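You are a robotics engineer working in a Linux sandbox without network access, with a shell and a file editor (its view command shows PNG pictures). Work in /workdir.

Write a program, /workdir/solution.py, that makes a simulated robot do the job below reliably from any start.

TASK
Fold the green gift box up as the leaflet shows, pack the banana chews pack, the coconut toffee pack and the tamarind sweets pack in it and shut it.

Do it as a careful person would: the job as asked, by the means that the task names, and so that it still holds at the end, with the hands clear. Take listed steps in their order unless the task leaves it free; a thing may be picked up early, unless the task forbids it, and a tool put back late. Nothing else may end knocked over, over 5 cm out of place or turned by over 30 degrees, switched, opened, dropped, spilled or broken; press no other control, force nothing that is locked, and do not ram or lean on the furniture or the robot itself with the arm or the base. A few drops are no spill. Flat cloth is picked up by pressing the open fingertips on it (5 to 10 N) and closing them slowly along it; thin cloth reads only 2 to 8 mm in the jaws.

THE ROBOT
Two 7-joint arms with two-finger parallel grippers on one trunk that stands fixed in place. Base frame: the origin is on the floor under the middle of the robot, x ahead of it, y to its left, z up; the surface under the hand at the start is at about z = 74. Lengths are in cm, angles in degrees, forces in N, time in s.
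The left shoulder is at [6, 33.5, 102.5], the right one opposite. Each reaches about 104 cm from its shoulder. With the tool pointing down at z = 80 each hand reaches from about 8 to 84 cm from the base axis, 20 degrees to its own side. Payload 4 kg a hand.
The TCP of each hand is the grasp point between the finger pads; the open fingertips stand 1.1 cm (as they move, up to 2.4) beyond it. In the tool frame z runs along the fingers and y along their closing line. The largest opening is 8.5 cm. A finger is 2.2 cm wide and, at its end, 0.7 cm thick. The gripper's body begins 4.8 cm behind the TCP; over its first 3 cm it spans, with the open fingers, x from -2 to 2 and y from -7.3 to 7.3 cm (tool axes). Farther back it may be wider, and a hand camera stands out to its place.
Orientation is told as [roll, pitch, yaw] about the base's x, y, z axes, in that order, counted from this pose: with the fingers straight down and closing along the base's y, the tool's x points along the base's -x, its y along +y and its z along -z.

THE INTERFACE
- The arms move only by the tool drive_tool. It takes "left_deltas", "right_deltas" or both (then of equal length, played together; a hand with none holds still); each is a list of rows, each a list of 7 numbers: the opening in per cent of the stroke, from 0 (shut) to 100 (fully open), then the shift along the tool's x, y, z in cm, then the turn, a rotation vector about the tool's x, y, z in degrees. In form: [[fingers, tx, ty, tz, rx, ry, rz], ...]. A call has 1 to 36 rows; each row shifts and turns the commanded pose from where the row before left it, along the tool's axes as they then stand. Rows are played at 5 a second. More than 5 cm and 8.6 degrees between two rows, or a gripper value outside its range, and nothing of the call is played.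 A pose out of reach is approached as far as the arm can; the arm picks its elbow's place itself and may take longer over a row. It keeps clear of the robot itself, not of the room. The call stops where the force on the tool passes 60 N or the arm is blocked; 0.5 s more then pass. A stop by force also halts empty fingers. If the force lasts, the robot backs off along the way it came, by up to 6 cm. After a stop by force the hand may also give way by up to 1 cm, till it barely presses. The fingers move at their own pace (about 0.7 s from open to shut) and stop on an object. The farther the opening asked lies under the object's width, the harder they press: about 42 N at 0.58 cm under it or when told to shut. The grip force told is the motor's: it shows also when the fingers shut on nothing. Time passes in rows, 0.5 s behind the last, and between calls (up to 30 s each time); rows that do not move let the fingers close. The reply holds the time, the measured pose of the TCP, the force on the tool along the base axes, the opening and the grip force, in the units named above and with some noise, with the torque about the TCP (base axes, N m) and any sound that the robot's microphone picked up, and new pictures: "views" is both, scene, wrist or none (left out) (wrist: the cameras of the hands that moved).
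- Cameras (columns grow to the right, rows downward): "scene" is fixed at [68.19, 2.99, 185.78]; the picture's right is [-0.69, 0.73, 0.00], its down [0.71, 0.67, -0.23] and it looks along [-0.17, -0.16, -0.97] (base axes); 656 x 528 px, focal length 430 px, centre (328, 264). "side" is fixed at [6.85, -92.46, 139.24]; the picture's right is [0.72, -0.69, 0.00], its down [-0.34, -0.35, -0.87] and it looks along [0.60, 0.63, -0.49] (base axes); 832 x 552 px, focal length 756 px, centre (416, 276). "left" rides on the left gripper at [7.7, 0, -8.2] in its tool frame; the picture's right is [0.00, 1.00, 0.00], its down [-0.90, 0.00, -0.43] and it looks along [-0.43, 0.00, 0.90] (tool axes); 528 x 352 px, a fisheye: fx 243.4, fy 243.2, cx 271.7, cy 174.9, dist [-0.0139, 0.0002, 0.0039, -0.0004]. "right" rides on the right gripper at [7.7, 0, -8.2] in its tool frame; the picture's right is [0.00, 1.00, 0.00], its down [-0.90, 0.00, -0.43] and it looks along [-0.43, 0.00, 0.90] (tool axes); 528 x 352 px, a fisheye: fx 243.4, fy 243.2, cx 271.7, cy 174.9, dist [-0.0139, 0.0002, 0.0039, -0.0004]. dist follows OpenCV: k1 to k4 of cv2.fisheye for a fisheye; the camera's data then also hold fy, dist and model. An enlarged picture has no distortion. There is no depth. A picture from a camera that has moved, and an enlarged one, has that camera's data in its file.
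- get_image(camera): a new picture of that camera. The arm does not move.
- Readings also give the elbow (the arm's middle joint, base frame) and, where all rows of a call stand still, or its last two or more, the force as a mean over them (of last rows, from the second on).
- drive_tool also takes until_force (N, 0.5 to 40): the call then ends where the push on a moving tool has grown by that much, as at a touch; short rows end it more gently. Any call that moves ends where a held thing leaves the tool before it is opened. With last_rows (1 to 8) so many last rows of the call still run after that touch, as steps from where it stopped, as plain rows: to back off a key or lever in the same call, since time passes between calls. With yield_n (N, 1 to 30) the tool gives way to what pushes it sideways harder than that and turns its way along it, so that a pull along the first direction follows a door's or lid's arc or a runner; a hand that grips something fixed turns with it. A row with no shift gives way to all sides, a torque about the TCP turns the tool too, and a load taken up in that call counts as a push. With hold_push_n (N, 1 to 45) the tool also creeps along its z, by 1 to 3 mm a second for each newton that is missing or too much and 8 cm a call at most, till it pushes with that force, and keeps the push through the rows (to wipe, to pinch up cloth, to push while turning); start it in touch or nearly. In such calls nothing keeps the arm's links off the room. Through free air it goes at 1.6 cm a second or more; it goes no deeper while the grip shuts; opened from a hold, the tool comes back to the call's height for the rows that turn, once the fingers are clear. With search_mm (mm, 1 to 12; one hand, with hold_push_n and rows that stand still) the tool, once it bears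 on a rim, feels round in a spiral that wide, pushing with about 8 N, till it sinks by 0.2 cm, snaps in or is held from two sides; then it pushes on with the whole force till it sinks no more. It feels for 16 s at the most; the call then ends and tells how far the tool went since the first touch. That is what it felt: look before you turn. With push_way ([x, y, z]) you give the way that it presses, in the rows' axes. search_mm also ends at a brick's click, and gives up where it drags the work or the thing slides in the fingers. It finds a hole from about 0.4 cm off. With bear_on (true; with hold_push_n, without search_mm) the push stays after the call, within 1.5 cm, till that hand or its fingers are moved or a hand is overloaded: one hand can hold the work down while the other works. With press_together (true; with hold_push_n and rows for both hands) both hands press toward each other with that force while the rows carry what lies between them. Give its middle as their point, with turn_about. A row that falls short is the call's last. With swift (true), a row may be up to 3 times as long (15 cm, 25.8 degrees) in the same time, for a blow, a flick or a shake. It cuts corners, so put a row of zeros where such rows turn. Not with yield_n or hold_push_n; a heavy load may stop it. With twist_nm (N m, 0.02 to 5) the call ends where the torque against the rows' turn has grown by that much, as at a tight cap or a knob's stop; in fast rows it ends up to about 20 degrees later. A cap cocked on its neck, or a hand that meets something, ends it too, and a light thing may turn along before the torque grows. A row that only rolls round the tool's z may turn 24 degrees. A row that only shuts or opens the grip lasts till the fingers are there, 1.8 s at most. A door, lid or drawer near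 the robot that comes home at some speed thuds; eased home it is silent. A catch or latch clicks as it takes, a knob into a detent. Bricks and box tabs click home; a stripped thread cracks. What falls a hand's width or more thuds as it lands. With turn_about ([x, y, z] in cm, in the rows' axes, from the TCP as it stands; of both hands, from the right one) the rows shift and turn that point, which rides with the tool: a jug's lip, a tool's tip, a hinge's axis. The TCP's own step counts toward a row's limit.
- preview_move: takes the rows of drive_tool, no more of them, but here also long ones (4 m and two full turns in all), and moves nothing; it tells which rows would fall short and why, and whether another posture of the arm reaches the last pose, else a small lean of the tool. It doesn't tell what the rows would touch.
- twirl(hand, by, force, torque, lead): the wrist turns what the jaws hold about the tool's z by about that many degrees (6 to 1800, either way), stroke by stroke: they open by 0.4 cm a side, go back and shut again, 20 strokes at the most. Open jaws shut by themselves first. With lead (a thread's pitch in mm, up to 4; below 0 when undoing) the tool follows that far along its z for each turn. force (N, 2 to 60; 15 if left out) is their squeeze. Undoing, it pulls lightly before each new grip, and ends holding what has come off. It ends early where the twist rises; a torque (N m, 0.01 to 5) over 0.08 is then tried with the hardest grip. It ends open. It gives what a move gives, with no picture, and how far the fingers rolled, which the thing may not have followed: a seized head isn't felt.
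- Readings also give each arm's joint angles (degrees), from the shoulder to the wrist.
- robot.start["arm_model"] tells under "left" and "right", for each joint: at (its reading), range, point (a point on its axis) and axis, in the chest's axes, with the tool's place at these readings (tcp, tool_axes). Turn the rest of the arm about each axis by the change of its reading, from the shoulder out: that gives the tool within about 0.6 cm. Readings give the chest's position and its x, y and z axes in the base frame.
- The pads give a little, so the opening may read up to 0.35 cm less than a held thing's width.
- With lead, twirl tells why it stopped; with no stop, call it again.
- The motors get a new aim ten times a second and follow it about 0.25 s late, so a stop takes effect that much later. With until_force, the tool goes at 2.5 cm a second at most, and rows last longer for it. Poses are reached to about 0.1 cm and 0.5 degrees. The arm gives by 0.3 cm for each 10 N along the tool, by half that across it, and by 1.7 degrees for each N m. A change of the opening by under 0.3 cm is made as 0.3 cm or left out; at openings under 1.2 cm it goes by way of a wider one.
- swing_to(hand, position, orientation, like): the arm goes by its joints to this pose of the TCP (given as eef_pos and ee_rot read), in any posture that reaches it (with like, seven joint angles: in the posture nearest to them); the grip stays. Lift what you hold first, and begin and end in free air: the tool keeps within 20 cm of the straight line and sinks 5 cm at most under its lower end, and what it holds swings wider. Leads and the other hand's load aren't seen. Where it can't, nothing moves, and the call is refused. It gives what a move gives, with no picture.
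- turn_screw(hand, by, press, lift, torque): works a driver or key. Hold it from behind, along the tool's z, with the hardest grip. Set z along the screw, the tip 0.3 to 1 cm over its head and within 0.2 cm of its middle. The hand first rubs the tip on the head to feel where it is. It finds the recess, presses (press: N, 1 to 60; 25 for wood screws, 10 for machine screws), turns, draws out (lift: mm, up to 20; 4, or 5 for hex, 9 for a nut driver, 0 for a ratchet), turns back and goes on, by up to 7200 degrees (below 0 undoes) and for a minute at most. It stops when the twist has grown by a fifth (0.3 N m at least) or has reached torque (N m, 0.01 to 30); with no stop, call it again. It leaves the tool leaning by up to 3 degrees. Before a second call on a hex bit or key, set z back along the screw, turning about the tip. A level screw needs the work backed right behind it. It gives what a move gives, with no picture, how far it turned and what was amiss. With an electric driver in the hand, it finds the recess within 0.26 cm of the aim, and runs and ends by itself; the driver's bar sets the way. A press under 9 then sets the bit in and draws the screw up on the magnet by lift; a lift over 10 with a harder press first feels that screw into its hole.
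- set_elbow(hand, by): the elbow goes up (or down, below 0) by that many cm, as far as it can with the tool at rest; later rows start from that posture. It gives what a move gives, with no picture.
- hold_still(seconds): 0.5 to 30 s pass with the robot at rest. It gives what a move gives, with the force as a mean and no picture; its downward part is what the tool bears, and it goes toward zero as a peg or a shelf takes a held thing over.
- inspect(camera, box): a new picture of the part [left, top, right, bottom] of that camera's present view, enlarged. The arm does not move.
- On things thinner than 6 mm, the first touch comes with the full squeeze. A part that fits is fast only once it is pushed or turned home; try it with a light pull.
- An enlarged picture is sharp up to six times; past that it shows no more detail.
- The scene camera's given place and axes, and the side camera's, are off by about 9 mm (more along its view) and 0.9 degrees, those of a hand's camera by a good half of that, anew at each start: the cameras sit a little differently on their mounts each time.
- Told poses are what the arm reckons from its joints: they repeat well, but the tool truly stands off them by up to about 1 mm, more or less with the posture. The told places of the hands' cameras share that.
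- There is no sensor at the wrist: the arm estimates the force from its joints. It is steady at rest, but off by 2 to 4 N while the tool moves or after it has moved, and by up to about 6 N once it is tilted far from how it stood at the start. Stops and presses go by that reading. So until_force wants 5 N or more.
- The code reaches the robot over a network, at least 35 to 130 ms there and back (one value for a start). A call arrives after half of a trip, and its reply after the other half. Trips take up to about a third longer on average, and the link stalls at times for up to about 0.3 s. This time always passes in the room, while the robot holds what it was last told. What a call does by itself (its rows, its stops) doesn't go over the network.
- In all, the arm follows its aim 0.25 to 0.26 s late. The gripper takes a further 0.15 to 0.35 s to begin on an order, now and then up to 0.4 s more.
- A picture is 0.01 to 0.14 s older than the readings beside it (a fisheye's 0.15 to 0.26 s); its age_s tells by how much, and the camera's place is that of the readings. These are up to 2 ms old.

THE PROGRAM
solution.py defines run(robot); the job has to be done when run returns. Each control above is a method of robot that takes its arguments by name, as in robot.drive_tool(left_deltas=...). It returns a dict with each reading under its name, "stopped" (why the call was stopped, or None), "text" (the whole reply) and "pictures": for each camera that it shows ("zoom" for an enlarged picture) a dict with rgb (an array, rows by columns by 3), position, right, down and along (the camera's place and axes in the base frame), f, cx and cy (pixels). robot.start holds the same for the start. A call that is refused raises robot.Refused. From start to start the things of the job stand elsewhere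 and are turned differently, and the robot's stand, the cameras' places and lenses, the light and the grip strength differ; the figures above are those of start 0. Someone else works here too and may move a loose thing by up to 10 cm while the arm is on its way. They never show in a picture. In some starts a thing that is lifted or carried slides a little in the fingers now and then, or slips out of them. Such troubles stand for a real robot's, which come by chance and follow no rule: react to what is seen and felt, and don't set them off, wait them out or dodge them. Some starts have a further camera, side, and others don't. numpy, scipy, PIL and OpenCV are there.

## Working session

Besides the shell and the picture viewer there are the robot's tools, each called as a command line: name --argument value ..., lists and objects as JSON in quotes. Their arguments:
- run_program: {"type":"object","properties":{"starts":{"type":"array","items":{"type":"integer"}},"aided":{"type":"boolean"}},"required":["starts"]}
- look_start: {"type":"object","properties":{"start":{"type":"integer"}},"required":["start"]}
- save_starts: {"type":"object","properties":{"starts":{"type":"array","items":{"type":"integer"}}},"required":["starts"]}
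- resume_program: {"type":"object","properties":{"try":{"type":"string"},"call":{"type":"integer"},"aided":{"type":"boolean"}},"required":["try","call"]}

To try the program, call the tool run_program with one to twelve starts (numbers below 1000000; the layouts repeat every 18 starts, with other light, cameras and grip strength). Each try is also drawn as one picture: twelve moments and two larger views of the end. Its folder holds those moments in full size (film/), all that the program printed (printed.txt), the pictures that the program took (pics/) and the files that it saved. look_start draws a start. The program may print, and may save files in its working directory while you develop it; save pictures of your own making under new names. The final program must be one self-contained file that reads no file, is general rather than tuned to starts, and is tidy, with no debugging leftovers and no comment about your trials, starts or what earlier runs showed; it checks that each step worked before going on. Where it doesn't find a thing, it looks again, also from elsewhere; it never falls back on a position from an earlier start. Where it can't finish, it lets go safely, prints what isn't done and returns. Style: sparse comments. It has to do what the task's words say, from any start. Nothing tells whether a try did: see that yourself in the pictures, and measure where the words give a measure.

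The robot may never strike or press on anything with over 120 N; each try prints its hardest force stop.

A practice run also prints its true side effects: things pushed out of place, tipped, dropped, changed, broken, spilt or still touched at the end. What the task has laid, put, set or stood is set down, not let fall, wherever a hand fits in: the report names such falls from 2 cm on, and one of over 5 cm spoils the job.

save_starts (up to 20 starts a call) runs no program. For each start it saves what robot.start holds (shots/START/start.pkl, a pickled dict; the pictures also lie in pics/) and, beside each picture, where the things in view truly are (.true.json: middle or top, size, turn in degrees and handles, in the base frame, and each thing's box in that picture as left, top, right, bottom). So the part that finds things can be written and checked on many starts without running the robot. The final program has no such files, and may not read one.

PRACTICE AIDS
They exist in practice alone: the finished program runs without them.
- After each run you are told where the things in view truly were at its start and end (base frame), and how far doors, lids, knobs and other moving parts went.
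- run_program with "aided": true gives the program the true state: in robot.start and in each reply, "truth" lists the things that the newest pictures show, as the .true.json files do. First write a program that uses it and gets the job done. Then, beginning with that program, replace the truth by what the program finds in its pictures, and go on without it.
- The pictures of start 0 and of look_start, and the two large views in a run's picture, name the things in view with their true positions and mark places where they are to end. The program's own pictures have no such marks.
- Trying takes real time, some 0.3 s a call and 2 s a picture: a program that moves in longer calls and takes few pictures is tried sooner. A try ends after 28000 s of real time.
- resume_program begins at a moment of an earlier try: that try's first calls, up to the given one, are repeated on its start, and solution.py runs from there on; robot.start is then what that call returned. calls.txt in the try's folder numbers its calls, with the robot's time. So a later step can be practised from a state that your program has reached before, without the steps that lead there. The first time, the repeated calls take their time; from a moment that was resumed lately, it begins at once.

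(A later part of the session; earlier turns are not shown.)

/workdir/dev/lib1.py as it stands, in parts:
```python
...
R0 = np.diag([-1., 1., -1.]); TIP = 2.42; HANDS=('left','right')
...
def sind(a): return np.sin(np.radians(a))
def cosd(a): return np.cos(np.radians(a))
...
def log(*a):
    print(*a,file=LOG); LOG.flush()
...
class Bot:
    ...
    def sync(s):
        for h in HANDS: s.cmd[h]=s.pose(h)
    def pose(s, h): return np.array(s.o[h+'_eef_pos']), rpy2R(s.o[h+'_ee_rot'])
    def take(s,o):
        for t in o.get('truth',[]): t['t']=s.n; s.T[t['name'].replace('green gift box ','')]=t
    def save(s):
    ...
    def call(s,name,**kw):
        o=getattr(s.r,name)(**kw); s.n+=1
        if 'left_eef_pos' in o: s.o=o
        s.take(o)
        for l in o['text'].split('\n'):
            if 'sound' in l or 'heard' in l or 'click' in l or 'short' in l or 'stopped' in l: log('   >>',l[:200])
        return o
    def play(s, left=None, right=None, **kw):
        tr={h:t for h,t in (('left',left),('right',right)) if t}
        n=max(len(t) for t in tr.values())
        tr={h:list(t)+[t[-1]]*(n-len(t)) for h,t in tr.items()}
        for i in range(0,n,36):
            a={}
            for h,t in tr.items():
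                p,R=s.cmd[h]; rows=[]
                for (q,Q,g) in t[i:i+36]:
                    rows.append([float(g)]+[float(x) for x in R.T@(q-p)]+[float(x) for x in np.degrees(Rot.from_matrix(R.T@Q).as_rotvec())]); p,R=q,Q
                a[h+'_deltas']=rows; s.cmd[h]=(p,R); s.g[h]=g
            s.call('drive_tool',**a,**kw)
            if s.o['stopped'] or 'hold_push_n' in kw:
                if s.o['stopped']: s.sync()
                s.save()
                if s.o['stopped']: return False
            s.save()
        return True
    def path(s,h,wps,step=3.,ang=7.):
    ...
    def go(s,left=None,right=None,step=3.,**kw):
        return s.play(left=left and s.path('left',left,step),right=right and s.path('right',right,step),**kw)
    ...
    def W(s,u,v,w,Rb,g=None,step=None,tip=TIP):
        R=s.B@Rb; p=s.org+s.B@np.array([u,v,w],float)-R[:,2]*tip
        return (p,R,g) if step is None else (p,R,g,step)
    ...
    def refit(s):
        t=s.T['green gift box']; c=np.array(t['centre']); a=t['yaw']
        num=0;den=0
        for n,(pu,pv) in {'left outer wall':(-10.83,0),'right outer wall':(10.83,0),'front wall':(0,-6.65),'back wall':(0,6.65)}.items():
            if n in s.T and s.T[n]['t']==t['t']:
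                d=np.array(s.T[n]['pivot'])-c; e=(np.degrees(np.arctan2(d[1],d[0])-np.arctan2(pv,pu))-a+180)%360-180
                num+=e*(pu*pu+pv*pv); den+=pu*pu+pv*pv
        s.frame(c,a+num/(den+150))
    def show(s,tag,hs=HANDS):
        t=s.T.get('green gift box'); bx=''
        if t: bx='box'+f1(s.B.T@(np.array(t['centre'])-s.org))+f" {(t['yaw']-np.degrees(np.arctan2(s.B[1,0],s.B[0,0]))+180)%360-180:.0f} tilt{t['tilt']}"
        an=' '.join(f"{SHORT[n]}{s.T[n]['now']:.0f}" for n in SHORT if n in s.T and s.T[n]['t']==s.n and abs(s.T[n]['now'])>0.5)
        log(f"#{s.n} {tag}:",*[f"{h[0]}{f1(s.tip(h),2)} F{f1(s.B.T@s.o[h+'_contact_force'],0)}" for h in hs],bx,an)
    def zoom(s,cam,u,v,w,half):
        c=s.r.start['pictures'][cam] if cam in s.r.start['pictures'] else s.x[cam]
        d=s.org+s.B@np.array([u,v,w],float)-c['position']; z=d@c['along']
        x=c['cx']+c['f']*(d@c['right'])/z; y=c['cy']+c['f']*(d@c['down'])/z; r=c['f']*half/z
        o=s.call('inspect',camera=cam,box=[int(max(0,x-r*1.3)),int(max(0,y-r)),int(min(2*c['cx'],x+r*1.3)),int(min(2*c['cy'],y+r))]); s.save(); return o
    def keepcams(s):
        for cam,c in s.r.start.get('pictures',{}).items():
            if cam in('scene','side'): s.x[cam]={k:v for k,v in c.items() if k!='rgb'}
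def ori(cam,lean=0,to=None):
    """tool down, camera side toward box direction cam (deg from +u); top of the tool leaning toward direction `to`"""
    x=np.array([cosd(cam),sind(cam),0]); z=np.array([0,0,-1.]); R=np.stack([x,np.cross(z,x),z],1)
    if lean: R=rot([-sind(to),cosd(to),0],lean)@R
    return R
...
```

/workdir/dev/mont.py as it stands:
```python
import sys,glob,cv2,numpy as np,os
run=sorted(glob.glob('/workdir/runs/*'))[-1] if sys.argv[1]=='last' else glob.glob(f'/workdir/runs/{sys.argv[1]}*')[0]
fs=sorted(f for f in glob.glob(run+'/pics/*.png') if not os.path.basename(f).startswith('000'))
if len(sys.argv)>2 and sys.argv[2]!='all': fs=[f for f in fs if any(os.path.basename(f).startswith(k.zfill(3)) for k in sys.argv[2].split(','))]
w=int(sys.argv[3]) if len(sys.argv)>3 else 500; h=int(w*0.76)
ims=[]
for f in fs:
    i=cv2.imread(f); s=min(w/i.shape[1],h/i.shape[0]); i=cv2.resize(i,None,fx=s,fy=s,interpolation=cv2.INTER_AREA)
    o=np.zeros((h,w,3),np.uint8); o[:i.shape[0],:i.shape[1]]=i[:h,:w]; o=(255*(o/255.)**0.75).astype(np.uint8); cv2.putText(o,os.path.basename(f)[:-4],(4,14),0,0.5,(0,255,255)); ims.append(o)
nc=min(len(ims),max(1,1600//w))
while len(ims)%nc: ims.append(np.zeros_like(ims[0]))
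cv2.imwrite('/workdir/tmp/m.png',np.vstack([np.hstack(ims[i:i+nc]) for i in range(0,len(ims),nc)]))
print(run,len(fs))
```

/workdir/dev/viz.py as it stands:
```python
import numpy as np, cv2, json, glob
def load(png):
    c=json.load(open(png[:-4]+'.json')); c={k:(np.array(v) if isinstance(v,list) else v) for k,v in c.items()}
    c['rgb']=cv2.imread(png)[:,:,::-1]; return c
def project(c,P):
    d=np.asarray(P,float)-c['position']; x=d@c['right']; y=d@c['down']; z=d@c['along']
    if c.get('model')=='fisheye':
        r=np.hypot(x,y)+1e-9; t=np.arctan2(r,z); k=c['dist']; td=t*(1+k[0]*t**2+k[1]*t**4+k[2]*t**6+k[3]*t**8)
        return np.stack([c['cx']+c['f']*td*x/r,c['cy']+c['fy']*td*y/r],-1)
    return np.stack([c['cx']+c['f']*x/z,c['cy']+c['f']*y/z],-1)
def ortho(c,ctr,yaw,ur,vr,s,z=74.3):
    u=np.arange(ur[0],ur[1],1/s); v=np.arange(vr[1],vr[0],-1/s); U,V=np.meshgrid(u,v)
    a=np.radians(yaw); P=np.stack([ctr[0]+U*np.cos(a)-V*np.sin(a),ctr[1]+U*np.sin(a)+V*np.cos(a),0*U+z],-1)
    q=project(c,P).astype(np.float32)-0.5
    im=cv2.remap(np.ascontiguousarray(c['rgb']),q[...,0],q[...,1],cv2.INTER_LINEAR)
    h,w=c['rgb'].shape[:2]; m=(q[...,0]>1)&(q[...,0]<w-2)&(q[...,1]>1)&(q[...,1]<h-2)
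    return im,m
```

run_program --starts '[16]' --aided true

```text
start 16: the program ran to its end; ended at 23 s after 21 calls; force stops 0; side effects: gift box is still touched; picture: runs/005_start16/film.png
truly, at the start (base frame, cm): green gift box middle [52.9, -4.0, 74.1], turned -69.0 degrees; banana chews pack middle [44.2, 39.0, 75.1], turned -81.0 degrees; green gift box inside top [53.2, -3.9, 74.3], turned -69.0 degrees; coconut toffee pack middle [56.3, 27.6, 75.1], turned 3.0 degrees; tamarind sweets pack middle [40.9, -32.8, 75.1], turned -10.0 degrees; green gift box left inner wall middle [45.3, 15.8, 74.1], turned to 0.0 degrees (shut 90.0, open 0.0); green gift box left wall top middle [46.6, 12.5, 74.1], turned to 0.0 degrees (shut 90.0, open 0.0); green gift box front wall middle [43.6, -7.5, 74.1], turned to 0.0 degrees (shut 90.0, open 0.0); green gift box right front ear middle [48.6, -20.1, 74.1], turned to -0.0 degrees (shut 90.0, open 0.0); green gift box left outer wall middle [47.8, 9.2, 74.1], turned to 0.0 degrees (shut 90.0, open 0.0); green gift box left front ear middle [38.9, 5.1, 74.1], turned to -0.0 degrees (shut 90.0, open 0.0); green gift box right outer wall middle [57.9, -17.2, 74.1], turned to 0.0 degrees (shut 90.0, open 0.0); green gift box left back ear middle [57.2, 12.1, 74.1], turned to 0.0 degrees (shut 90.0, open 0.0); green gift box right wall top middle [59.2, -20.5, 74.1], turned to 0.0 degrees (shut 90.0, open 0.0); green gift box right inner wall middle [60.4, -23.8, 74.1], turned to 0.0 degrees (shut 90.0, open 0.0); green gift box back wall middle [62.1, -0.5, 74.1], turned to -0.0 degrees (shut 90.0, open 0.0)
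truly, at the end (base frame, cm): green gift box middle [53.3, -3.9, 74.1], turned -69.0 degrees; banana chews pack middle [44.2, 39.0, 75.1], turned -81.0 degrees; green gift box inside top [53.7, -3.8, 74.3], turned -69.0 degrees; coconut toffee pack middle [56.3, 27.6, 75.1], turned 3.0 degrees; tamarind sweets pack middle [40.9, -32.8, 75.1], turned -10.0 degrees; green gift box back wall middle [62.6, -0.3, 74.1], turned to 0.0 degrees (shut 90.0, open 0.0); green gift box front wall middle [44.1, -7.5, 74.2], turned to 1.2 degrees (shut 90.0, open 0.0); green gift box right front ear middle [49.1, -20.0, 74.2], turned to 0.0 degrees (shut 90.0, open 0.0); green gift box left outer wall middle [48.3, 9.2, 74.1], turned to 0.0 degrees (shut 90.0, open 0.0); green gift box left back ear middle [57.6, 12.2, 74.2], turned to 0.0 degrees (shut 90.0, open 0.0); green gift box right outer wall middle [58.4, -17.1, 74.2], turned to 0.0 degrees (shut 90.0, open 0.0); green gift box right back ear middle [67.3, -13.0, 74.2], turned to 0.0 degrees (shut 90.0, open 0.0); green gift box lid middle [71.7, 3.2, 74.1], turned to -0.0 degrees (shut 90.0, open 0.0); green gift box left wall top middle [47.0, 12.6, 74.2], turned to 0.0 degrees (shut 90.0, open 0.0); green gift box left front ear middle [39.4, 5.2, 74.2], turned to 0.0 degrees (shut 90.0, open 0.0); green gift box right wall top middle [59.7, -20.4, 74.2], turned to 0.0 degrees (shut 90.0, open 0.0)
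truly, parts that move: green gift box left inner wall turns from 90 (shut) to 0 (open) degrees: 0 at the start, 0 to 0 on the way, 0 at the end; green gift box left wall top turns from 90 (shut) to 0 (open) degrees: 0 at the start, 0 to 0 on the way, 0 at the end; green gift box front wall turns from 90 (shut) to 0 (open) degrees: 0 at the start, 0 to 2.4 on the way, 1.2 at the end; green gift box right front ear turns from 90 (shut) to 0 (open) degrees: -0 at the start, -0 to -0 on the way, 0 at the end; green gift box left outer wall turns from 90 (shut) to 0 (open) degrees: 0 at the start, 0 to 0 on the way, 0 at the end; green gift box left front ear turns from 90 (shut) to 0 (open) degrees: -0 at the start, -0 to -0 on the way, 0 at the end; green gift box right outer wall turns from 90 (shut) to 0 (open) degrees: 0 at the start, 0 to 0 on the way, 0 at the end; green gift box left back ear turns from 90 (shut) to 0 (open) degrees: 0 at the start, 0 to 0 on the way, 0 at the end
```

```bash
cd /workdir; cat $(ls -d runs/* | tail -1)/log.txt; python3 dev/mont.py last
```

```text
#3 down: l[0.04 3.02 0.33] F[-1 -2 10] r[2.98 -14.90 0.32] F[-1 -0 0] box[0.0 0.0 0.1] 0 tilt0 
#4 down: l[0.05 3.01 0.32] F[-1 -2 10] r[2.94 -14.88 0.04] F[0 -1 1] box[0.0 0.0 0.1] 0 tilt0 
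#5 in: l[0.05 3.02 0.32] F[-1 -2 10] r[2.96 -14.40 0.08] F[-1 -1 -0] box[0.0 0.0 0.1] 0 tilt0 
#6 in: l[0.07 3.07 0.32] F[-1 -2 10] r[3.02 -14.33 0.00] F[0 -3 0] box[0.0 0.0 0.1] 0 tilt0 
#7 in: l[0.09 3.10 0.32] F[-1 -1 10] r[3.01 -14.29 -0.04] F[0 -3 -0] box[0.0 0.1 0.1] 0 tilt0 
#8 in: l[0.09 3.12 0.32] F[-1 -1 10] r[3.00 -14.24 0.00] F[-0 -4 -1] box[0.0 0.1 0.1] 0 tilt0 
#9 in: l[0.10 3.17 0.30] F[-0 -0 10] r[3.02 -14.09 -0.04] F[-1 -3 -1] box[0.1 0.3 0.1] 0 tilt0 
#10 in: l[0.11 3.21 0.30] F[0 0 10] r[3.04 -13.98 -0.01] F[-1 -4 -1] box[0.0 0.4 0.1] 0 tilt0 
#11 in: l[0.13 3.24 0.32] F[0 0 10] r[3.02 -13.92 0.01] F[-0 -4 -0] box[0.0 0.4 0.1] 0 tilt0 
#12 arc3: l[0.13 3.24 0.32] F[0 0 9] r[3.03 -13.90 0.24] F[-1 -3 -2] box[0.0 0.4 0.1] 0 tilt0 FW2
#13 arc6: l[0.13 3.24 0.32] F[0 0 10] r[2.98 -13.64 0.77] F[0 -1 -2] box[0.0 0.4 0.1] 0 tilt0 FW1
#14 arc10: l[0.13 3.24 0.32] F[0 0 10] r[3.00 -13.56 1.18] F[-1 0 -1] box[0.0 0.4 0.1] 0 tilt0 FW1
#15 arc15: l[0.13 3.24 0.32] F[0 0 10] r[2.98 -13.44 1.71] F[-0 -0 -1] box[0.0 0.4 0.1] 0 tilt0 FW1
#16 arc22: l[0.13 3.24 0.32] F[0 0 10] r[2.99 -13.18 2.50] F[-0 1 -1] box[0.0 0.4 0.1] 0 tilt0 FW1
#17 arc30: l[0.13 3.24 0.32] F[-0 0 10] r[2.98 -12.76 3.24] F[-1 0 -1] box[0.0 0.4 0.1] 0 tilt0 FW1
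#19 back: l[0.13 3.24 0.32] F[0 0 10] r[2.98 -13.19 3.26] F[-0 2 -0] box[0.0 0.4 0.1] 0 tilt0 FW1
#20 off: l[0.13 3.24 0.32] F[0 0 10] r[2.99 -15.11 3.01] F[-0 0 -0] box[0.0 0.4 0.1] 0 tilt0 FW1
/workdir/runs/005_start16 3
```

```bash
cd /workdir; cat > dev/e3.py <<'EOF'
def run(robot):
    b = Bot(robot); b.keepcams(); b.refit(); W=b.W
    OL=ori(-110,20,160); OR=ori(-90,0,0)
    b.go(left=[W(-1,3,14,OL,0)],right=[W(12,-14.6,14,OR,0)])
    b.zoom('scene',0,-6,0,14); b.refit()
    b.go(left=[W(1,3,2,OL,0),W(1,3,-1.2,OL,0,0.5)],right=[W(3,-14.8,4,OR,0),W(3,-14.8,0.3,OR,0,1)]); b.show('down')
    L=6.5
    for pre in (0.6,0.9,1.2):
        b.refit()
        b.go(right=[W(3,-15,3,OR,0),W(3,-15,0.3,OR,0,1),W(3,-15,0.0,OR,0,0.1)]); b.show('down')
        v0=-14.3+pre
        b.go(right=[W(3,v0,0.0,OR,0,0.2)]); b.show('in')
        for a in (3,6,15,30):
            b.go(right=[W(3,v0+L*(1-cosd(a)),0.0+L*sind(a),OR,0,0.2)]); b.show(f'arc{a}')
        if b.T['front wall']['now']>15: break
        b.go(right=[W(3,-15,3,OR,0,0.5)]); b.show('off')
    b.zoom('side',0,-6,3,14)
    b.go(right=[W(3,-15,3,OR,0,0.5)]); b.show('off')
    b.refit()
    b.go(right=[W(3,-15,1.5,OR,0,1)])
    for v in (-12,-10.5,-9):
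        b.go(right=[W(3,v,1.5,OR,0,0.5)]); b.show('push')
        b.go(right=[W(3,-15,1.5,OR,0,1)]); b.show('off')
    b.go(right=[W(3,-15,4.5,OR,0,1)])
    for v in (-8,-7):
        b.go(right=[W(3,v,4.5,OR,0,0.5)]); b.show('push')
        b.go(right=[W(3,-13,4.5,OR,0,1)]); b.show('off')
    b.call('hold_still',seconds=10); b.show('10s')
    b.zoom('side',0,-6,3,14)
EOF
cat dev/lib1.py dev/e3.py > solution.py
```

```text
(no output)
```

run_program --starts '[16]' --aided true

```text
start 16: the program ran to its end; ended at 77 s after 40 calls; force stops 0; side effects: gift box is still touched; picture: runs/006_start16/film.png
truly, at the start (base frame, cm): green gift box middle [52.9, -4.0, 74.1], turned -69.0 degrees; banana chews pack middle [44.2, 39.0, 75.1], turned -81.0 degrees; green gift box inside top [53.2, -3.9, 74.3], turned -69.0 degrees; coconut toffee pack middle [56.3, 27.6, 75.1], turned 3.0 degrees; tamarind sweets pack middle [40.9, -32.8, 75.1], turned -10.0 degrees; green gift box left inner wall middle [45.3, 15.8, 74.1], turned to 0.0 degrees (shut 90.0, open 0.0); green gift box left wall top middle [46.6, 12.5, 74.1], turned to 0.0 degrees (shut 90.0, open 0.0); green gift box front wall middle [43.6, -7.5, 74.1], turned to 0.0 degrees (shut 90.0, open 0.0); green gift box right front ear middle [48.6, -20.1, 74.1], turned to -0.0 degrees (shut 90.0, open 0.0); green gift box left outer wall middle [47.8, 9.2, 74.1], turned to 0.0 degrees (shut 90.0, open 0.0); green gift box left front ear middle [38.9, 5.1, 74.1], turned to -0.0 degrees (shut 90.0, open 0.0); green gift box right outer wall middle [57.9, -17.2, 74.1], turned to 0.0 degrees (shut 90.0, open 0.0); green gift box left back ear middle [57.2, 12.1, 74.1], turned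 to 0.0 degrees (shut 90.0, open 0.0); green gift box right wall top middle [59.2, -20.5, 74.1], turned to 0.0 degrees (shut 90.0, open 0.0); green gift box right inner wall middle [60.4, -23.8, 74.1], turned to 0.0 degrees (shut 90.0, open 0.0); green gift box back wall middle [62.1, -0.5, 74.1], turned to -0.0 degrees (shut 90.0, open 0.0)
truly, at the end (base frame, cm): green gift box middle [53.8, -4.0, 74.1], turned -68.0 degrees; banana chews pack middle [44.2, 39.0, 75.1], turned -81.0 degrees; green gift box inside top [54.2, -3.8, 74.3], turned -68.0 degrees; coconut toffee pack middle [56.3, 27.6, 75.1], turned 3.0 degrees; tamarind sweets pack middle [40.9, -32.8, 75.1], turned -10.0 degrees; green gift box back wall middle [63.1, -0.3, 74.1], turned to 0.0 degrees (shut 90.0, open 0.0); green gift box front wall middle [44.7, -7.6, 74.1], turned to 0.0 degrees (shut 90.0, open 0.0); green gift box right front ear middle [49.7, -20.1, 74.2], turned to 0.1 degrees (shut 90.0, open 0.0); green gift box right outer wall middle [59.1, -17.1, 74.1], turned to 0.0 degrees (shut 90.0, open 0.0); green gift box left outer wall middle [48.6, 9.2, 74.2], turned to 0.6 degrees (shut 90.0, open 0.0); green gift box right back ear middle [67.9, -12.9, 74.2], turned to 0.1 degrees (shut 90.0, open 0.0); green gift box left back ear middle [57.9, 12.2, 74.2], turned to 0.0 degrees (shut 90.0, open 0.0); green gift box lid middle [72.1, 3.3, 74.1], turned to -0.0 degrees (shut 90.0, open 0.0); green gift box right wall top middle [60.4, -20.4, 74.2], turned to 0.0 degrees (shut 90.0, open 0.0); green gift box left front ear middle [39.8, 5.0, 74.2], turned to 0.0 degrees (shut 90.0, open 0.0); green gift box left wall top middle [47.3, 12.5, 74.2], turned to -0.0 degrees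 (shut 90.0, open 0.0)
truly, parts that move: green gift box left inner wall turns from 90 (shut) to 0 (open) degrees: 0 at the start, 0 to 0 on the way, 0 at the end; green gift box left wall top turns from 90 (shut) to 0 (open) degrees: 0 at the start, 0 to 0 on the way, -0 at the end; green gift box front wall turns from 90 (shut) to 0 (open) degrees: 0 at the start, 0 to 4.6 on the way, 0 at the end; green gift box right front ear turns from 90 (shut) to 0 (open) degrees: -0 at the start, -0 to 0.1 on the way, 0.1 at the end; green gift box left outer wall turns from 90 (shut) to 0 (open) degrees: 0 at the start, 0 to 0.6 on the way, 0.6 at the end; green gift box left front ear turns from 90 (shut) to 0 (open) degrees: -0 at the start, -0 to -0 on the way, 0 at the end; green gift box right outer wall turns from 90 (shut) to 0 (open) degrees: 0 at the start, 0 to 0.1 on the way, 0 at the end; green gift box left back ear turns from 90 (shut) to 0 (open) degrees: 0 at the start, 0 to 0 on the way, 0 at the end
```

```bash
cd /workdir; cat $(ls -d runs/* | tail -1)/log.txt; python3 dev/mont.py last
```

```text
#3 down: l[1.07 3.11 0.28] F[-6 -6 24] r[2.99 -14.89 0.39] F[-0 0 -0] box[0.1 -0.0 0.1] 0 tilt0 
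#4 down: l[0.99 3.15 0.28] F[-6 -6 24] r[3.00 -15.07 0.10] F[-0 -0 0] box[0.0 0.0 0.1] 0 tilt0 
#5 in: l[1.05 3.27 0.26] F[-4 -4 22] r[3.01 -14.17 -0.02] F[-0 -6 1] box[0.1 0.2 0.1] 0 tilt0 
#6 arc3: l[1.05 3.28 0.26] F[-5 -4 22] r[3.02 -14.15 0.26] F[1 -5 -1] box[0.1 0.2 0.1] 0 tilt0 FW2
#7 arc6: l[1.05 3.29 0.26] F[-5 -4 22] r[2.99 -13.75 0.69] F[-1 -1 -1] box[0.1 0.2 0.1] 0 tilt0 FW1
#8 arc15: l[1.05 3.29 0.26] F[-5 -4 22] r[2.97 -13.54 1.75] F[-2 1 -1] box[0.1 0.2 0.1] 0 tilt0 FW1
#9 arc30: l[1.07 3.30 0.26] F[-5 -4 22] r[2.97 -12.85 3.29] F[-1 0 -1] box[0.1 0.2 0.1] 0 tilt0 FW1
#10 off: l[1.07 3.30 0.26] F[-4 -4 22] r[2.99 -14.98 3.02] F[-1 1 -1] box[0.1 0.2 0.1] 0 tilt0 FW1
#11 down: l[1.01 3.10 0.26] F[-4 -4 22] r[2.97 -15.05 0.02] F[-1 1 -1] box[0.0 0.0 0.1] -0 tilt0 FW1
#12 in: l[1.09 3.33 0.26] F[-4 -1 21] r[3.08 -14.05 -0.05] F[-0 -9 0] box[0.0 0.3 0.1] -0 tilt0 
#13 arc3: l[1.09 3.33 0.26] F[-4 -1 20] r[3.06 -14.05 0.18] F[-1 -7 -1] box[0.0 0.3 0.1] -0 tilt0 FW2
#14 arc6: l[1.09 3.34 0.26] F[-4 -1 20] r[3.08 -14.02 0.47] F[-0 -8 -3] box[0.0 0.3 0.1] -0 tilt0 FW5
#15 arc15: l[1.10 3.35 0.26] F[-4 -1 20] r[2.96 -13.20 1.72] F[-1 0 -0] box[0.0 0.3 0.1] -0 tilt0 
#16 arc30: l[1.10 3.35 0.26] F[-4 -1 20] r[2.99 -12.56 3.31] F[-2 -0 -1] box[0.0 0.3 0.1] -0 tilt0 
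#17 off: l[1.09 3.35 0.26] F[-3 -1 20] r[3.00 -15.07 3.04] F[-1 1 -0] box[0.0 0.3 0.1] -0 tilt0 
#18 down: l[1.09 3.03 0.26] F[-3 -1 20] r[3.02 -15.08 -0.03] F[-1 0 -0] box[0.0 0.0 0.1] -0 tilt0 
#19 in: l[1.08 3.19 0.27] F[-2 1 19] r[3.08 -13.98 -0.06] F[-1 -13 4] box[0.1 0.4 0.1] 1 tilt0 
#20 arc3: l[1.08 3.22 0.27] F[-1 1 19] r[3.12 -13.88 0.09] F[-0 -10 -0] box[0.1 0.4 0.1] 1 tilt0 FW1 LO1
#21 arc6: l[1.08 3.22 0.27] F[-1 1 19] r[3.12 -13.85 0.46] F[-1 -11 -2] box[0.1 0.4 0.1] 1 tilt0 FW4 LO1
#22 arc15: l[1.09 3.25 0.27] F[-1 1 19] r[2.97 -12.97 1.69] F[-1 -0 0] box[0.1 0.5 0.1] 1 tilt0 LO1
#23 arc30: l[1.09 3.25 0.27] F[-1 1 19] r[2.99 -12.37 3.25] F[-1 -0 -1] box[0.1 0.5 0.1] 1 tilt0 LO1
#24 off: l[1.09 3.25 0.27] F[-1 1 19] r[3.05 -15.11 3.02] F[-1 1 -2] box[0.1 0.5 0.1] 1 tilt0 LO1
#26 off: l[1.09 3.25 0.27] F[-1 1 19] r[3.02 -15.09 3.01] F[-1 1 -2] box[0.1 0.5 0.1] 1 tilt0 LO1
#28 push: l[1.04 2.73 0.27] F[-1 1 19] r[2.94 -12.08 1.54] F[-2 1 -2] box[0.0 0.0 0.1] 0 tilt0 LO1
#29 off: l[1.04 2.72 0.27] F[-1 1 19] r[2.99 -15.08 1.55] F[-0 1 -0] box[0.0 0.0 0.1] 0 tilt0 LO1
#30 push: l[1.05 2.71 0.27] F[-1 1 19] r[2.98 -10.67 1.49] F[-0 -1 -0] box[-0.0 -0.1 0.1] 0 tilt0 LO1
#31 off: l[1.05 2.71 0.27] F[-1 1 19] r[2.95 -15.12 1.47] F[-1 -0 -1] box[-0.0 -0.1 0.1] 0 tilt0 LO1
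#32 push: l[1.05 2.71 0.27] F[-1 1 19] r[2.98 -9.07 1.51] F[-1 1 -2] box[-0.0 -0.1 0.1] 0 tilt0 LO1
#33 off: l[1.05 2.71 0.27] F[-1 1 19] r[2.99 -15.09 1.56] F[-1 2 1] box[-0.0 -0.1 0.1] 0 tilt0 LO1
#35 push: l[1.05 2.71 0.27] F[-1 1 19] r[2.94 -8.12 4.45] F[-0 0 -2] box[-0.0 -0.1 0.1] 0 tilt0 LO1
#36 off: l[1.05 2.71 0.27] F[-1 1 19] r[3.00 -13.07 4.53] F[-1 1 -0] box[-0.0 -0.1 0.1] 0 tilt0 LO1
#37 push: l[1.05 2.70 0.27] F[-1 1 19] r[2.98 -7.13 4.51] F[-0 1 -1] box[-0.0 -0.1 0.1] 0 tilt0 LO1
#38 off: l[1.05 2.70 0.27] F[-1 1 19] r[3.05 -13.15 4.47] F[-1 2 1] box[-0.0 -0.1 0.1] 0 tilt0 LO1
#39 10s: l[1.06 2.70 0.27] F[-1 1 19] r[2.97 -13.13 4.46] F[-1 2 0] box[-0.0 -0.1 0.1] 0 tilt0 LO1
/workdir/runs/006_start16 3
```

```bash
cd /workdir; cat > dev/e4.py <<'EOF'
def run(robot):
    b = Bot(robot); b.keepcams(); b.refit(); W=b.W
    c=b.x['side']; log(c)
    # left hand posed square to the side camera
    P=np.array([50,8,88.]); d=P-c['position']; d/=np.linalg.norm(d)
    z=np.array([0,0,-1.]); z-=d*(z@d); z/=np.linalg.norm(z); e=np.cross(z,d)
    b.go(right=[(np.array([40,-45,105.]),R0,100)])
    views=[]
    cand=[np.stack([x,np.cross(z,x),z],1) for x in (d,-d,e,-e)]
    A=max(cand[:2],key=lambda R:np.trace(R.T@R0)); Bm=max(cand[2:],key=lambda R:np.trace(R.T@R0))
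    for R,g in ((A,100),(A,0),(Bm,0)):
        b.go(left=[(P,R,g),(P,R,g),(P,R,g),(P,R,g),(P,R,g)])
        p,Rm=b.pose('left')
        for cen,half in ((-1.5,7),(-12,18)):
            q=b.B.T@(p+Rm[:,2]*cen-b.org); o=b.zoom('side',*q,half); views.append((p,Rm,o['pictures']['zoom']))
    pickle.dump(views,open('views.pkl','wb'))
    OL=ori(-110,20,160); OR=ori(0,8,-90)
    b.go(left=[W(-1,3,14,OL,0)],right=[W(12,-10,14,OR,100)])
    b.zoom('scene',0,-6,0,14); b.refit()
    def F(u,v,w,R,step=None):
        # pad tip of the near finger
        y=R[:,1]*np.sign(R[1,1]); q=np.array([u,v,w])+y*4.25
        return W(*q,R,100,step,tip=1.1)
    b.go(left=[W(-3,4,2,OL,0),W(-3,4,-1.2,OL,0,0.5)],right=[F(4,-14,4,OR),F(4,-14,0.6,OR,1)]); b.show('down')
    for w in (0.4,0.3,0.2,0.1,0.0):
        b.go(right=[F(4,-14,w,OR,0.1)]); b.show(f'down{w}')
    L=6.5
    for pre in (0.4,0.8):
        b.refit()
        b.go(right=[F(4,-14,3,OR),F(4,-14,0.3,OR,1),F(4,-14,0.05,OR,0.1)]); b.show('down')
        v0=-13.15+pre
        b.go(right=[F(4,v0,0.05,OR,0.2)]); b.show('in')
        for a in (3,6,9,12,16,22,30):
            b.go(right=[F(4,v0+L*(1-cosd(a)),0.05+L*sind(a),OR,0.2)]); b.show(f'arc{a}')
        if b.T['front wall']['now']>15: break
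        b.go(right=[F(4,-15,3,OR,0.5)]); b.show('off')
    b.zoom('side',0,-6,3,14)
EOF
cat dev/lib1.py dev/e4.py > solution.py
```

```text
(no output)
```

run_program --starts '[16]' --aided true

```text
start 16: the program ran to its end; ended at 52 s after 39 calls; force stops 0; side effects: none; picture: runs/007_start16/film.png
truly, at the start (base frame, cm): green gift box middle [52.9, -4.0, 74.1], turned -69.0 degrees; banana chews pack middle [44.2, 39.0, 75.1], turned -81.0 degrees; green gift box inside top [53.2, -3.9, 74.3], turned -69.0 degrees; coconut toffee pack middle [56.3, 27.6, 75.1], turned 3.0 degrees; tamarind sweets pack middle [40.9, -32.8, 75.1], turned -10.0 degrees; green gift box left inner wall middle [45.3, 15.8, 74.1], turned to 0.0 degrees (shut 90.0, open 0.0); green gift box left wall top middle [46.6, 12.5, 74.1], turned to 0.0 degrees (shut 90.0, open 0.0); green gift box front wall middle [43.6, -7.5, 74.1], turned to 0.0 degrees (shut 90.0, open 0.0); green gift box right front ear middle [48.6, -20.1, 74.1], turned to -0.0 degrees (shut 90.0, open 0.0); green gift box left outer wall middle [47.8, 9.2, 74.1], turned to 0.0 degrees (shut 90.0, open 0.0); green gift box left front ear middle [38.9, 5.1, 74.1], turned to -0.0 degrees (shut 90.0, open 0.0); green gift box right outer wall middle [57.9, -17.2, 74.1], turned to 0.0 degrees (shut 90.0, open 0.0); green gift box left back ear middle [57.2, 12.1, 74.1], turned to 0.0 degrees (shut 90.0, open 0.0); green gift box right wall top middle [59.2, -20.5, 74.1], turned to 0.0 degrees (shut 90.0, open 0.0); green gift box right inner wall middle [60.4, -23.8, 74.1], turned to 0.0 degrees (shut 90.0, open 0.0); green gift box back wall middle [62.1, -0.5, 74.1], turned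 to -0.0 degrees (shut 90.0, open 0.0)
truly, at the end (base frame, cm): green gift box middle [52.9, -4.0, 74.1], turned -69.0 degrees; banana chews pack middle [44.2, 39.0, 75.1], turned -81.0 degrees; green gift box inside top [53.2, -3.9, 74.3], turned -69.0 degrees; coconut toffee pack middle [56.3, 27.6, 75.1], turned 3.0 degrees; tamarind sweets pack middle [40.9, -32.8, 75.1], turned -10.0 degrees; green gift box back wall middle [62.1, -0.5, 74.1], turned to -0.0 degrees (shut 90.0, open 0.0); green gift box right front ear middle [48.6, -20.1, 74.1], turned to -0.0 degrees (shut 90.0, open 0.0); green gift box left back ear middle [57.2, 12.1, 74.1], turned to 0.0 degrees (shut 90.0, open 0.0); green gift box left outer wall middle [47.8, 9.2, 74.1], turned to 0.0 degrees (shut 90.0, open 0.0); green gift box front wall middle [43.6, -7.5, 74.1], turned to 0.0 degrees (shut 90.0, open 0.0); green gift box left wall top middle [46.6, 12.5, 74.1], turned to 0.0 degrees (shut 90.0, open 0.0); green gift box right outer wall middle [57.9, -17.2, 74.1], turned to 0.0 degrees (shut 90.0, open 0.0); green gift box lid middle [71.2, 3.0, 74.1], turned to -0.0 degrees (shut 90.0, open 0.0); green gift box left lid wing middle [67.0, 14.4, 74.1], turned to 0.0 degrees (shut 90.0, open 0.0); green gift box right wall top middle [59.2, -20.5, 74.1], turned to 0.0 degrees (shut 90.0, open 0.0); green gift box left inner wall middle [45.3, 15.8, 74.1], turned to 0.0 degrees (shut 90.0, open 0.0)
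truly, parts that move: green gift box left inner wall turns from 90 (shut) to 0 (open) degrees: 0 at the start, 0 to 0 on the way, 0 at the end; green gift box left wall top turns from 90 (shut) to 0 (open) degrees: 0 at the start, 0 to 0 on the way, 0 at the end; green gift box front wall turns from 90 (shut) to 0 (open) degrees: 0 at the start, 0 to 0 on the way, 0 at the end; green gift box right front ear turns from 90 (shut) to 0 (open) degrees: -0 at the start, -0 to -0 on the way, -0 at the end; green gift box left outer wall turns from 90 (shut) to 0 (open) degrees: 0 at the start, 0 to 0 on the way, 0 at the end; green gift box left front ear turns from 90 (shut) to 0 (open) degrees: -0 at the start, -0 to -0 on the way, -0 at the end; green gift box right outer wall turns from 90 (shut) to 0 (open) degrees: 0 at the start, 0 to 0 on the way, 0 at the end; green gift box left back ear turns from 90 (shut) to 0 (open) degrees: 0 at the start, 0 to 0 on the way, 0 at the end
```

```bash
cd /workdir; R=$(ls -d runs/* | tail -1); tail -n +3 $R/log.txt; python3 - <<EOF
import sys; sys.path.insert(0,'dev')
from viz import *
import pickle
V=pickle.load(open('$R/views.pkl','rb'))
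rows=[[],[]]
for i,(p,R,c) in enumerate(V):
    ax=1 if i<4 else 0
    (a0,a1,z0,z1,s)=(-8,8,-8,4,36) if i%2==0 else (-14,14,-30,4,20.6)
    A,Z=np.meshgrid(np.arange(a0,a1,1/s),np.arange(z0,z1,1/s))
    P=p+A[...,None]*R[:,ax]+Z[...,None]*R[:,2]
    q=project(c,P).astype(np.float32)-.5
    im=cv2.remap(np.ascontiguousarray(c['rgb'][:,:,::-1]),q[...,0],q[...,1],cv2.INTER_CUBIC); im=(255*(im/255.)**0.55).astype(np.uint8)
    st=1 if i%2==0 else 2
    for a in range(a0,a1,st):
        cv2.putText(im,str(a),(int((a-a0)*s),10),0,0.35,(0,255,255))
        for z in range(z0,z1,st): cv2.circle(im,(int((a-a0)*s),int((z-z0)*s)),1,(0,0,255),-1)
    for z in range(z0,z1,st): cv2.putText(im,str(z),(0,int((z-z0)*s)),0,0.35,(0,255,255))
    rows[i%2].append(im[:,:576])
cv2.imwrite('tmp/g.png',np.vstack([np.hstack(r) for r in rows]))
EOF
```

```text
   >> right hand out of reach, approached as far as the arm can: row 12 (row 12: joint 6, 7 at its end (1 is at the shoulder); short by 0.3 cm and 2.0 degrees)
#13 down: l[-4.22 6.18 2.96] F[2 -1 1] r[10.30 -10.37 3.95] F[-0 0 0] box[0.0 0.0 0.1] 0 tilt0 
#14 down0.4: l[-4.23 6.20 2.99] F[1 -1 1] r[10.30 -10.37 3.74] F[-1 0 1] box[0.0 0.0 0.1] 0 tilt0 
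#15 down0.3: l[-4.22 6.20 2.98] F[2 -1 1] r[10.30 -10.37 3.63] F[-1 2 0] box[0.0 0.0 0.1] 0 tilt0 
#16 down0.2: l[-4.22 6.20 2.98] F[1 -1 1] r[10.29 -10.37 3.57] F[0 0 0] box[0.0 0.0 0.1] 0 tilt0 
#17 down0.1: l[-4.22 6.20 2.98] F[2 -1 1] r[10.29 -10.39 3.41] F[-0 0 1] box[0.0 0.0 0.1] 0 tilt0 
#18 down0.0: l[-4.22 6.20 2.98] F[2 -1 1] r[10.30 -10.40 3.34] F[-0 1 1] box[0.0 0.0 0.1] 0 tilt0 
#19 down: l[-4.22 6.20 2.98] F[1 -1 1] r[10.28 -10.39 3.47] F[-0 0 1] box[0.0 0.0 0.1] 0 tilt0 
#20 in: l[-4.23 6.20 2.98] F[1 -1 1] r[10.91 -9.31 3.45] F[-2 -1 -0] box[0.0 0.0 0.1] 0 tilt0 
#21 arc3: l[-4.22 6.20 2.98] F[1 -1 1] r[10.92 -9.31 3.79] F[-1 0 -1] box[0.0 0.0 0.1] 0 tilt0 
#22 arc6: l[-4.22 6.20 2.98] F[1 -1 1] r[11.01 -9.25 4.11] F[-0 -0 -1] box[0.0 0.0 0.1] 0 tilt0 
#23 arc9: l[-4.22 6.20 2.98] F[1 -1 1] r[10.94 -9.20 4.46] F[-1 -0 -1] box[0.0 0.0 0.1] 0 tilt0 
#24 arc12: l[-4.22 6.20 2.98] F[1 -1 1] r[11.04 -9.14 4.77] F[-1 -0 -1] box[0.0 0.0 0.1] 0 tilt0 
#25 arc16: l[-4.22 6.20 2.98] F[1 -1 1] r[11.13 -9.05 5.24] F[-1 0 -0] box[0.0 0.0 0.1] 0 tilt0 
#26 arc22: l[-4.23 6.20 2.98] F[1 -1 1] r[11.21 -8.87 5.81] F[-1 -1 0] box[0.0 0.0 0.1] 0 tilt0 
#27 arc30: l[-4.22 6.20 2.98] F[1 -1 1] r[11.46 -8.45 6.64] F[-1 0 -0] box[0.0 0.0 0.1] 0 tilt0 
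#28 off: l[-4.23 6.20 2.98] F[1 -1 1] r[9.94 -11.25 6.38] F[-1 1 -1] box[0.0 0.0 0.1] 0 tilt0 
#29 down: l[-4.22 6.20 2.98] F[1 -1 1] r[10.31 -10.43 3.47] F[-1 1 1] box[0.0 0.0 0.1] 0 tilt0 
#30 in: l[-4.23 6.20 2.98] F[1 -1 1] r[11.08 -8.97 3.40] F[-2 -0 -2] box[0.0 0.0 0.1] 0 tilt0 
#31 arc3: l[-4.23 6.20 2.98] F[1 -1 1] r[11.12 -8.93 3.76] F[-0 1 -1] box[0.0 0.0 0.1] 0 tilt0 
#32 arc6: l[-4.22 6.20 2.98] F[1 -1 1] r[11.19 -8.88 4.12] F[0 0 -1] box[0.0 0.0 0.1] 0 tilt0 
#33 arc9: l[-4.22 6.20 2.98] F[1 -1 1] r[11.17 -8.90 4.36] F[0 -1 -3] box[0.0 0.0 0.1] 0 tilt0 
#34 arc12: l[-4.22 6.20 2.98] F[1 -1 1] r[11.30 -8.86 4.68] F[-0 -0 -0] box[0.0 0.0 0.1] 0 tilt0 
#35 arc16: l[-4.22 6.20 2.98] F[1 -1 1] r[11.35 -8.71 5.16] F[0 -0 -0] box[0.0 0.0 0.1] 0 tilt0 
#36 arc22: l[-4.22 6.20 2.98] F[1 -1 1] r[11.45 -8.52 5.77] F[1 -0 -1] box[0.0 0.0 0.1] 0 tilt0 
#37 arc30: l[-4.22 6.20 2.98] F[1 -1 1] r[11.69 -8.14 6.53] F[-2 -0 -1] box[0.0 0.0 0.1] 0 tilt0 
#38 off: l[-4.22 6.20 2.98] F[1 -1 1] r[9.93 -11.20 6.37] F[-0 2 -1] box[0.0 0.0 0.1] 0 tilt0 
```

View /workdir/tmp/g.png

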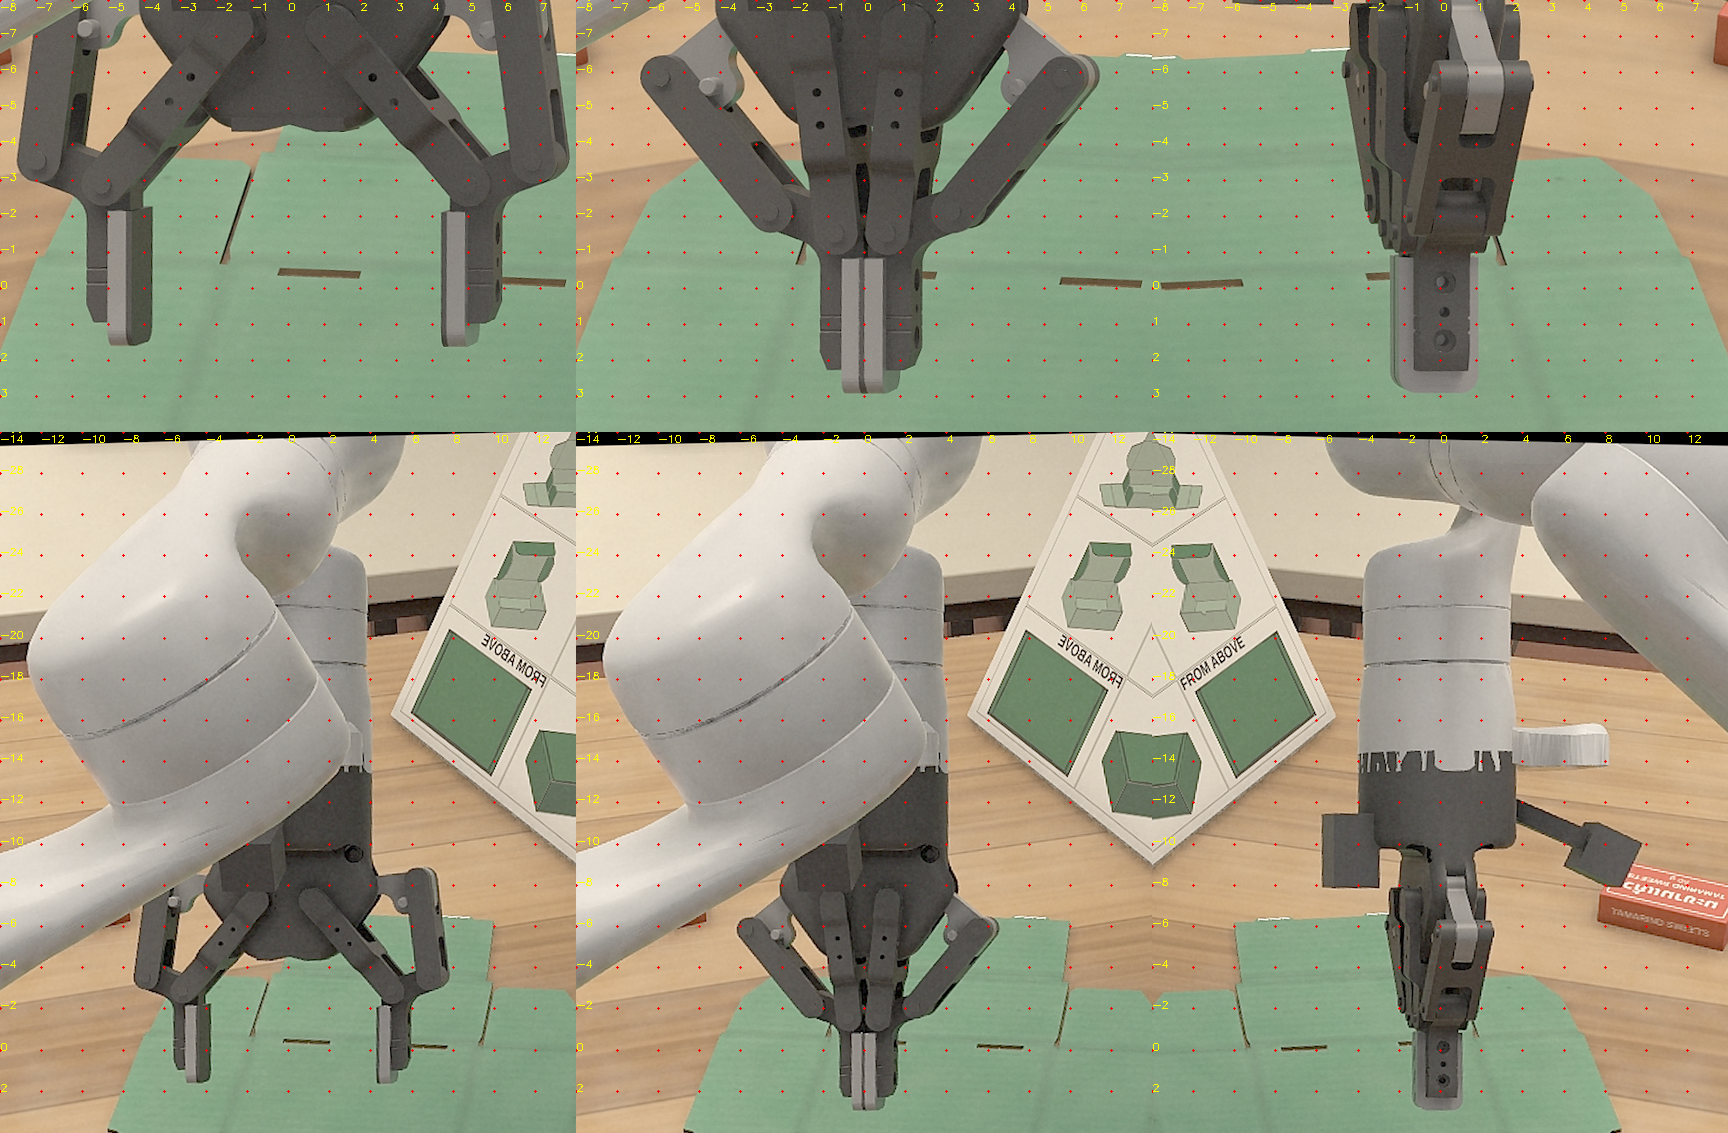

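```bash
cd /workdir; head -3 $(ls -d runs/* | tail -1)/log.txt | cut -c1-300; python3 - <<'EOF'
import re
s=open('dev/lib1.py').read()
s=s.replace("""            if s.o['stopped'] or 'hold_push_n' in kw:
""","""            for h in HANDS:
                if h+' hand out of reach' in s.o['text']: s.cmd[h]=s.pose(h)
            if s.o['stopped'] or 'hold_push_n' in kw:
""")
open('dev/lib1.py','w').write(s)
EOF
cat > dev/e4.py <<'EOF'
def run(robot):
    b = Bot(robot); b.keepcams(); b.refit(); W=b.W
    OL=ori(-110,25,120); OR=ori(180,8,-90)
    b.go(left=[W(-3,5,14,OL,0)],right=[W(12,-10,14,OR,100)])
    b.zoom('scene',0,-6,0,14); b.refit()
    def F(u,v,w,R,step=None):
        y=R[:,1]*np.sign(R[1,1]); q=np.array([u,v,w])+y*4.25
        return W(*q,R,100,step,tip=1.1)
    b.go(left=[W(3,5,2,OL,0),W(3,5,-1.2,OL,0,0.5)],right=[F(5,-14,4,OR),F(5,-14,0.6,OR,1)]); b.show('down')
    for w in (0.3,0.15,0.0):
        b.go(right=[F(5,-14,w,OR,0.1)]); b.show(f'down{w}')
    L=6.5
    for pre in (0.4,0.8):
        b.refit()
        b.go(right=[F(5,-14,3,OR),F(5,-14,0.3,OR,1),F(5,-14,0.05,OR,0.1)]); b.show('down')
        v0=-13.15+pre
        b.go(right=[F(5,v0,0.05,OR,0.2)]); b.show('in')
        for a in (3,6,9,12,16,22,30):
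            b.go(right=[F(5,v0+L*(1-cosd(a)),0.05+L*sind(a),OR,0.2)]); b.show(f'arc{a}')
        if b.T['front wall']['now']>15: break
        b.go(right=[F(5,-15,3,OR,0.5)]); b.show('off')
    b.zoom('side',0,-6,3,14)
EOF
cat dev/lib1.py dev/e4.py > solution.py
```

```text
{'position': array([ 33.11, 111.83, 165.7 ]), 'right': array([-0.9864, -0.1644,  0.    ]), 'down': array([-0.1   ,  0.6001, -0.7937]), 'along': array([ 0.1305, -0.7828, -0.6084]), 'f': 758.3, 'cx': 416.0, 'cy': 276.0, 'age_s': 0.022}
   >> left hand out of reach, approached as far as the arm can: row 12 (row 12: joint 6, 7 at its end (1 is at the shoulder); short by 1.6 cm and 6.0 degrees)
   >> right hand out of reach, approached as far as the arm can: row 12 (row 12: joint 6, 7 at its end (1 is at the shoulder); short by 0.3 cm and 2.0 degrees)
```

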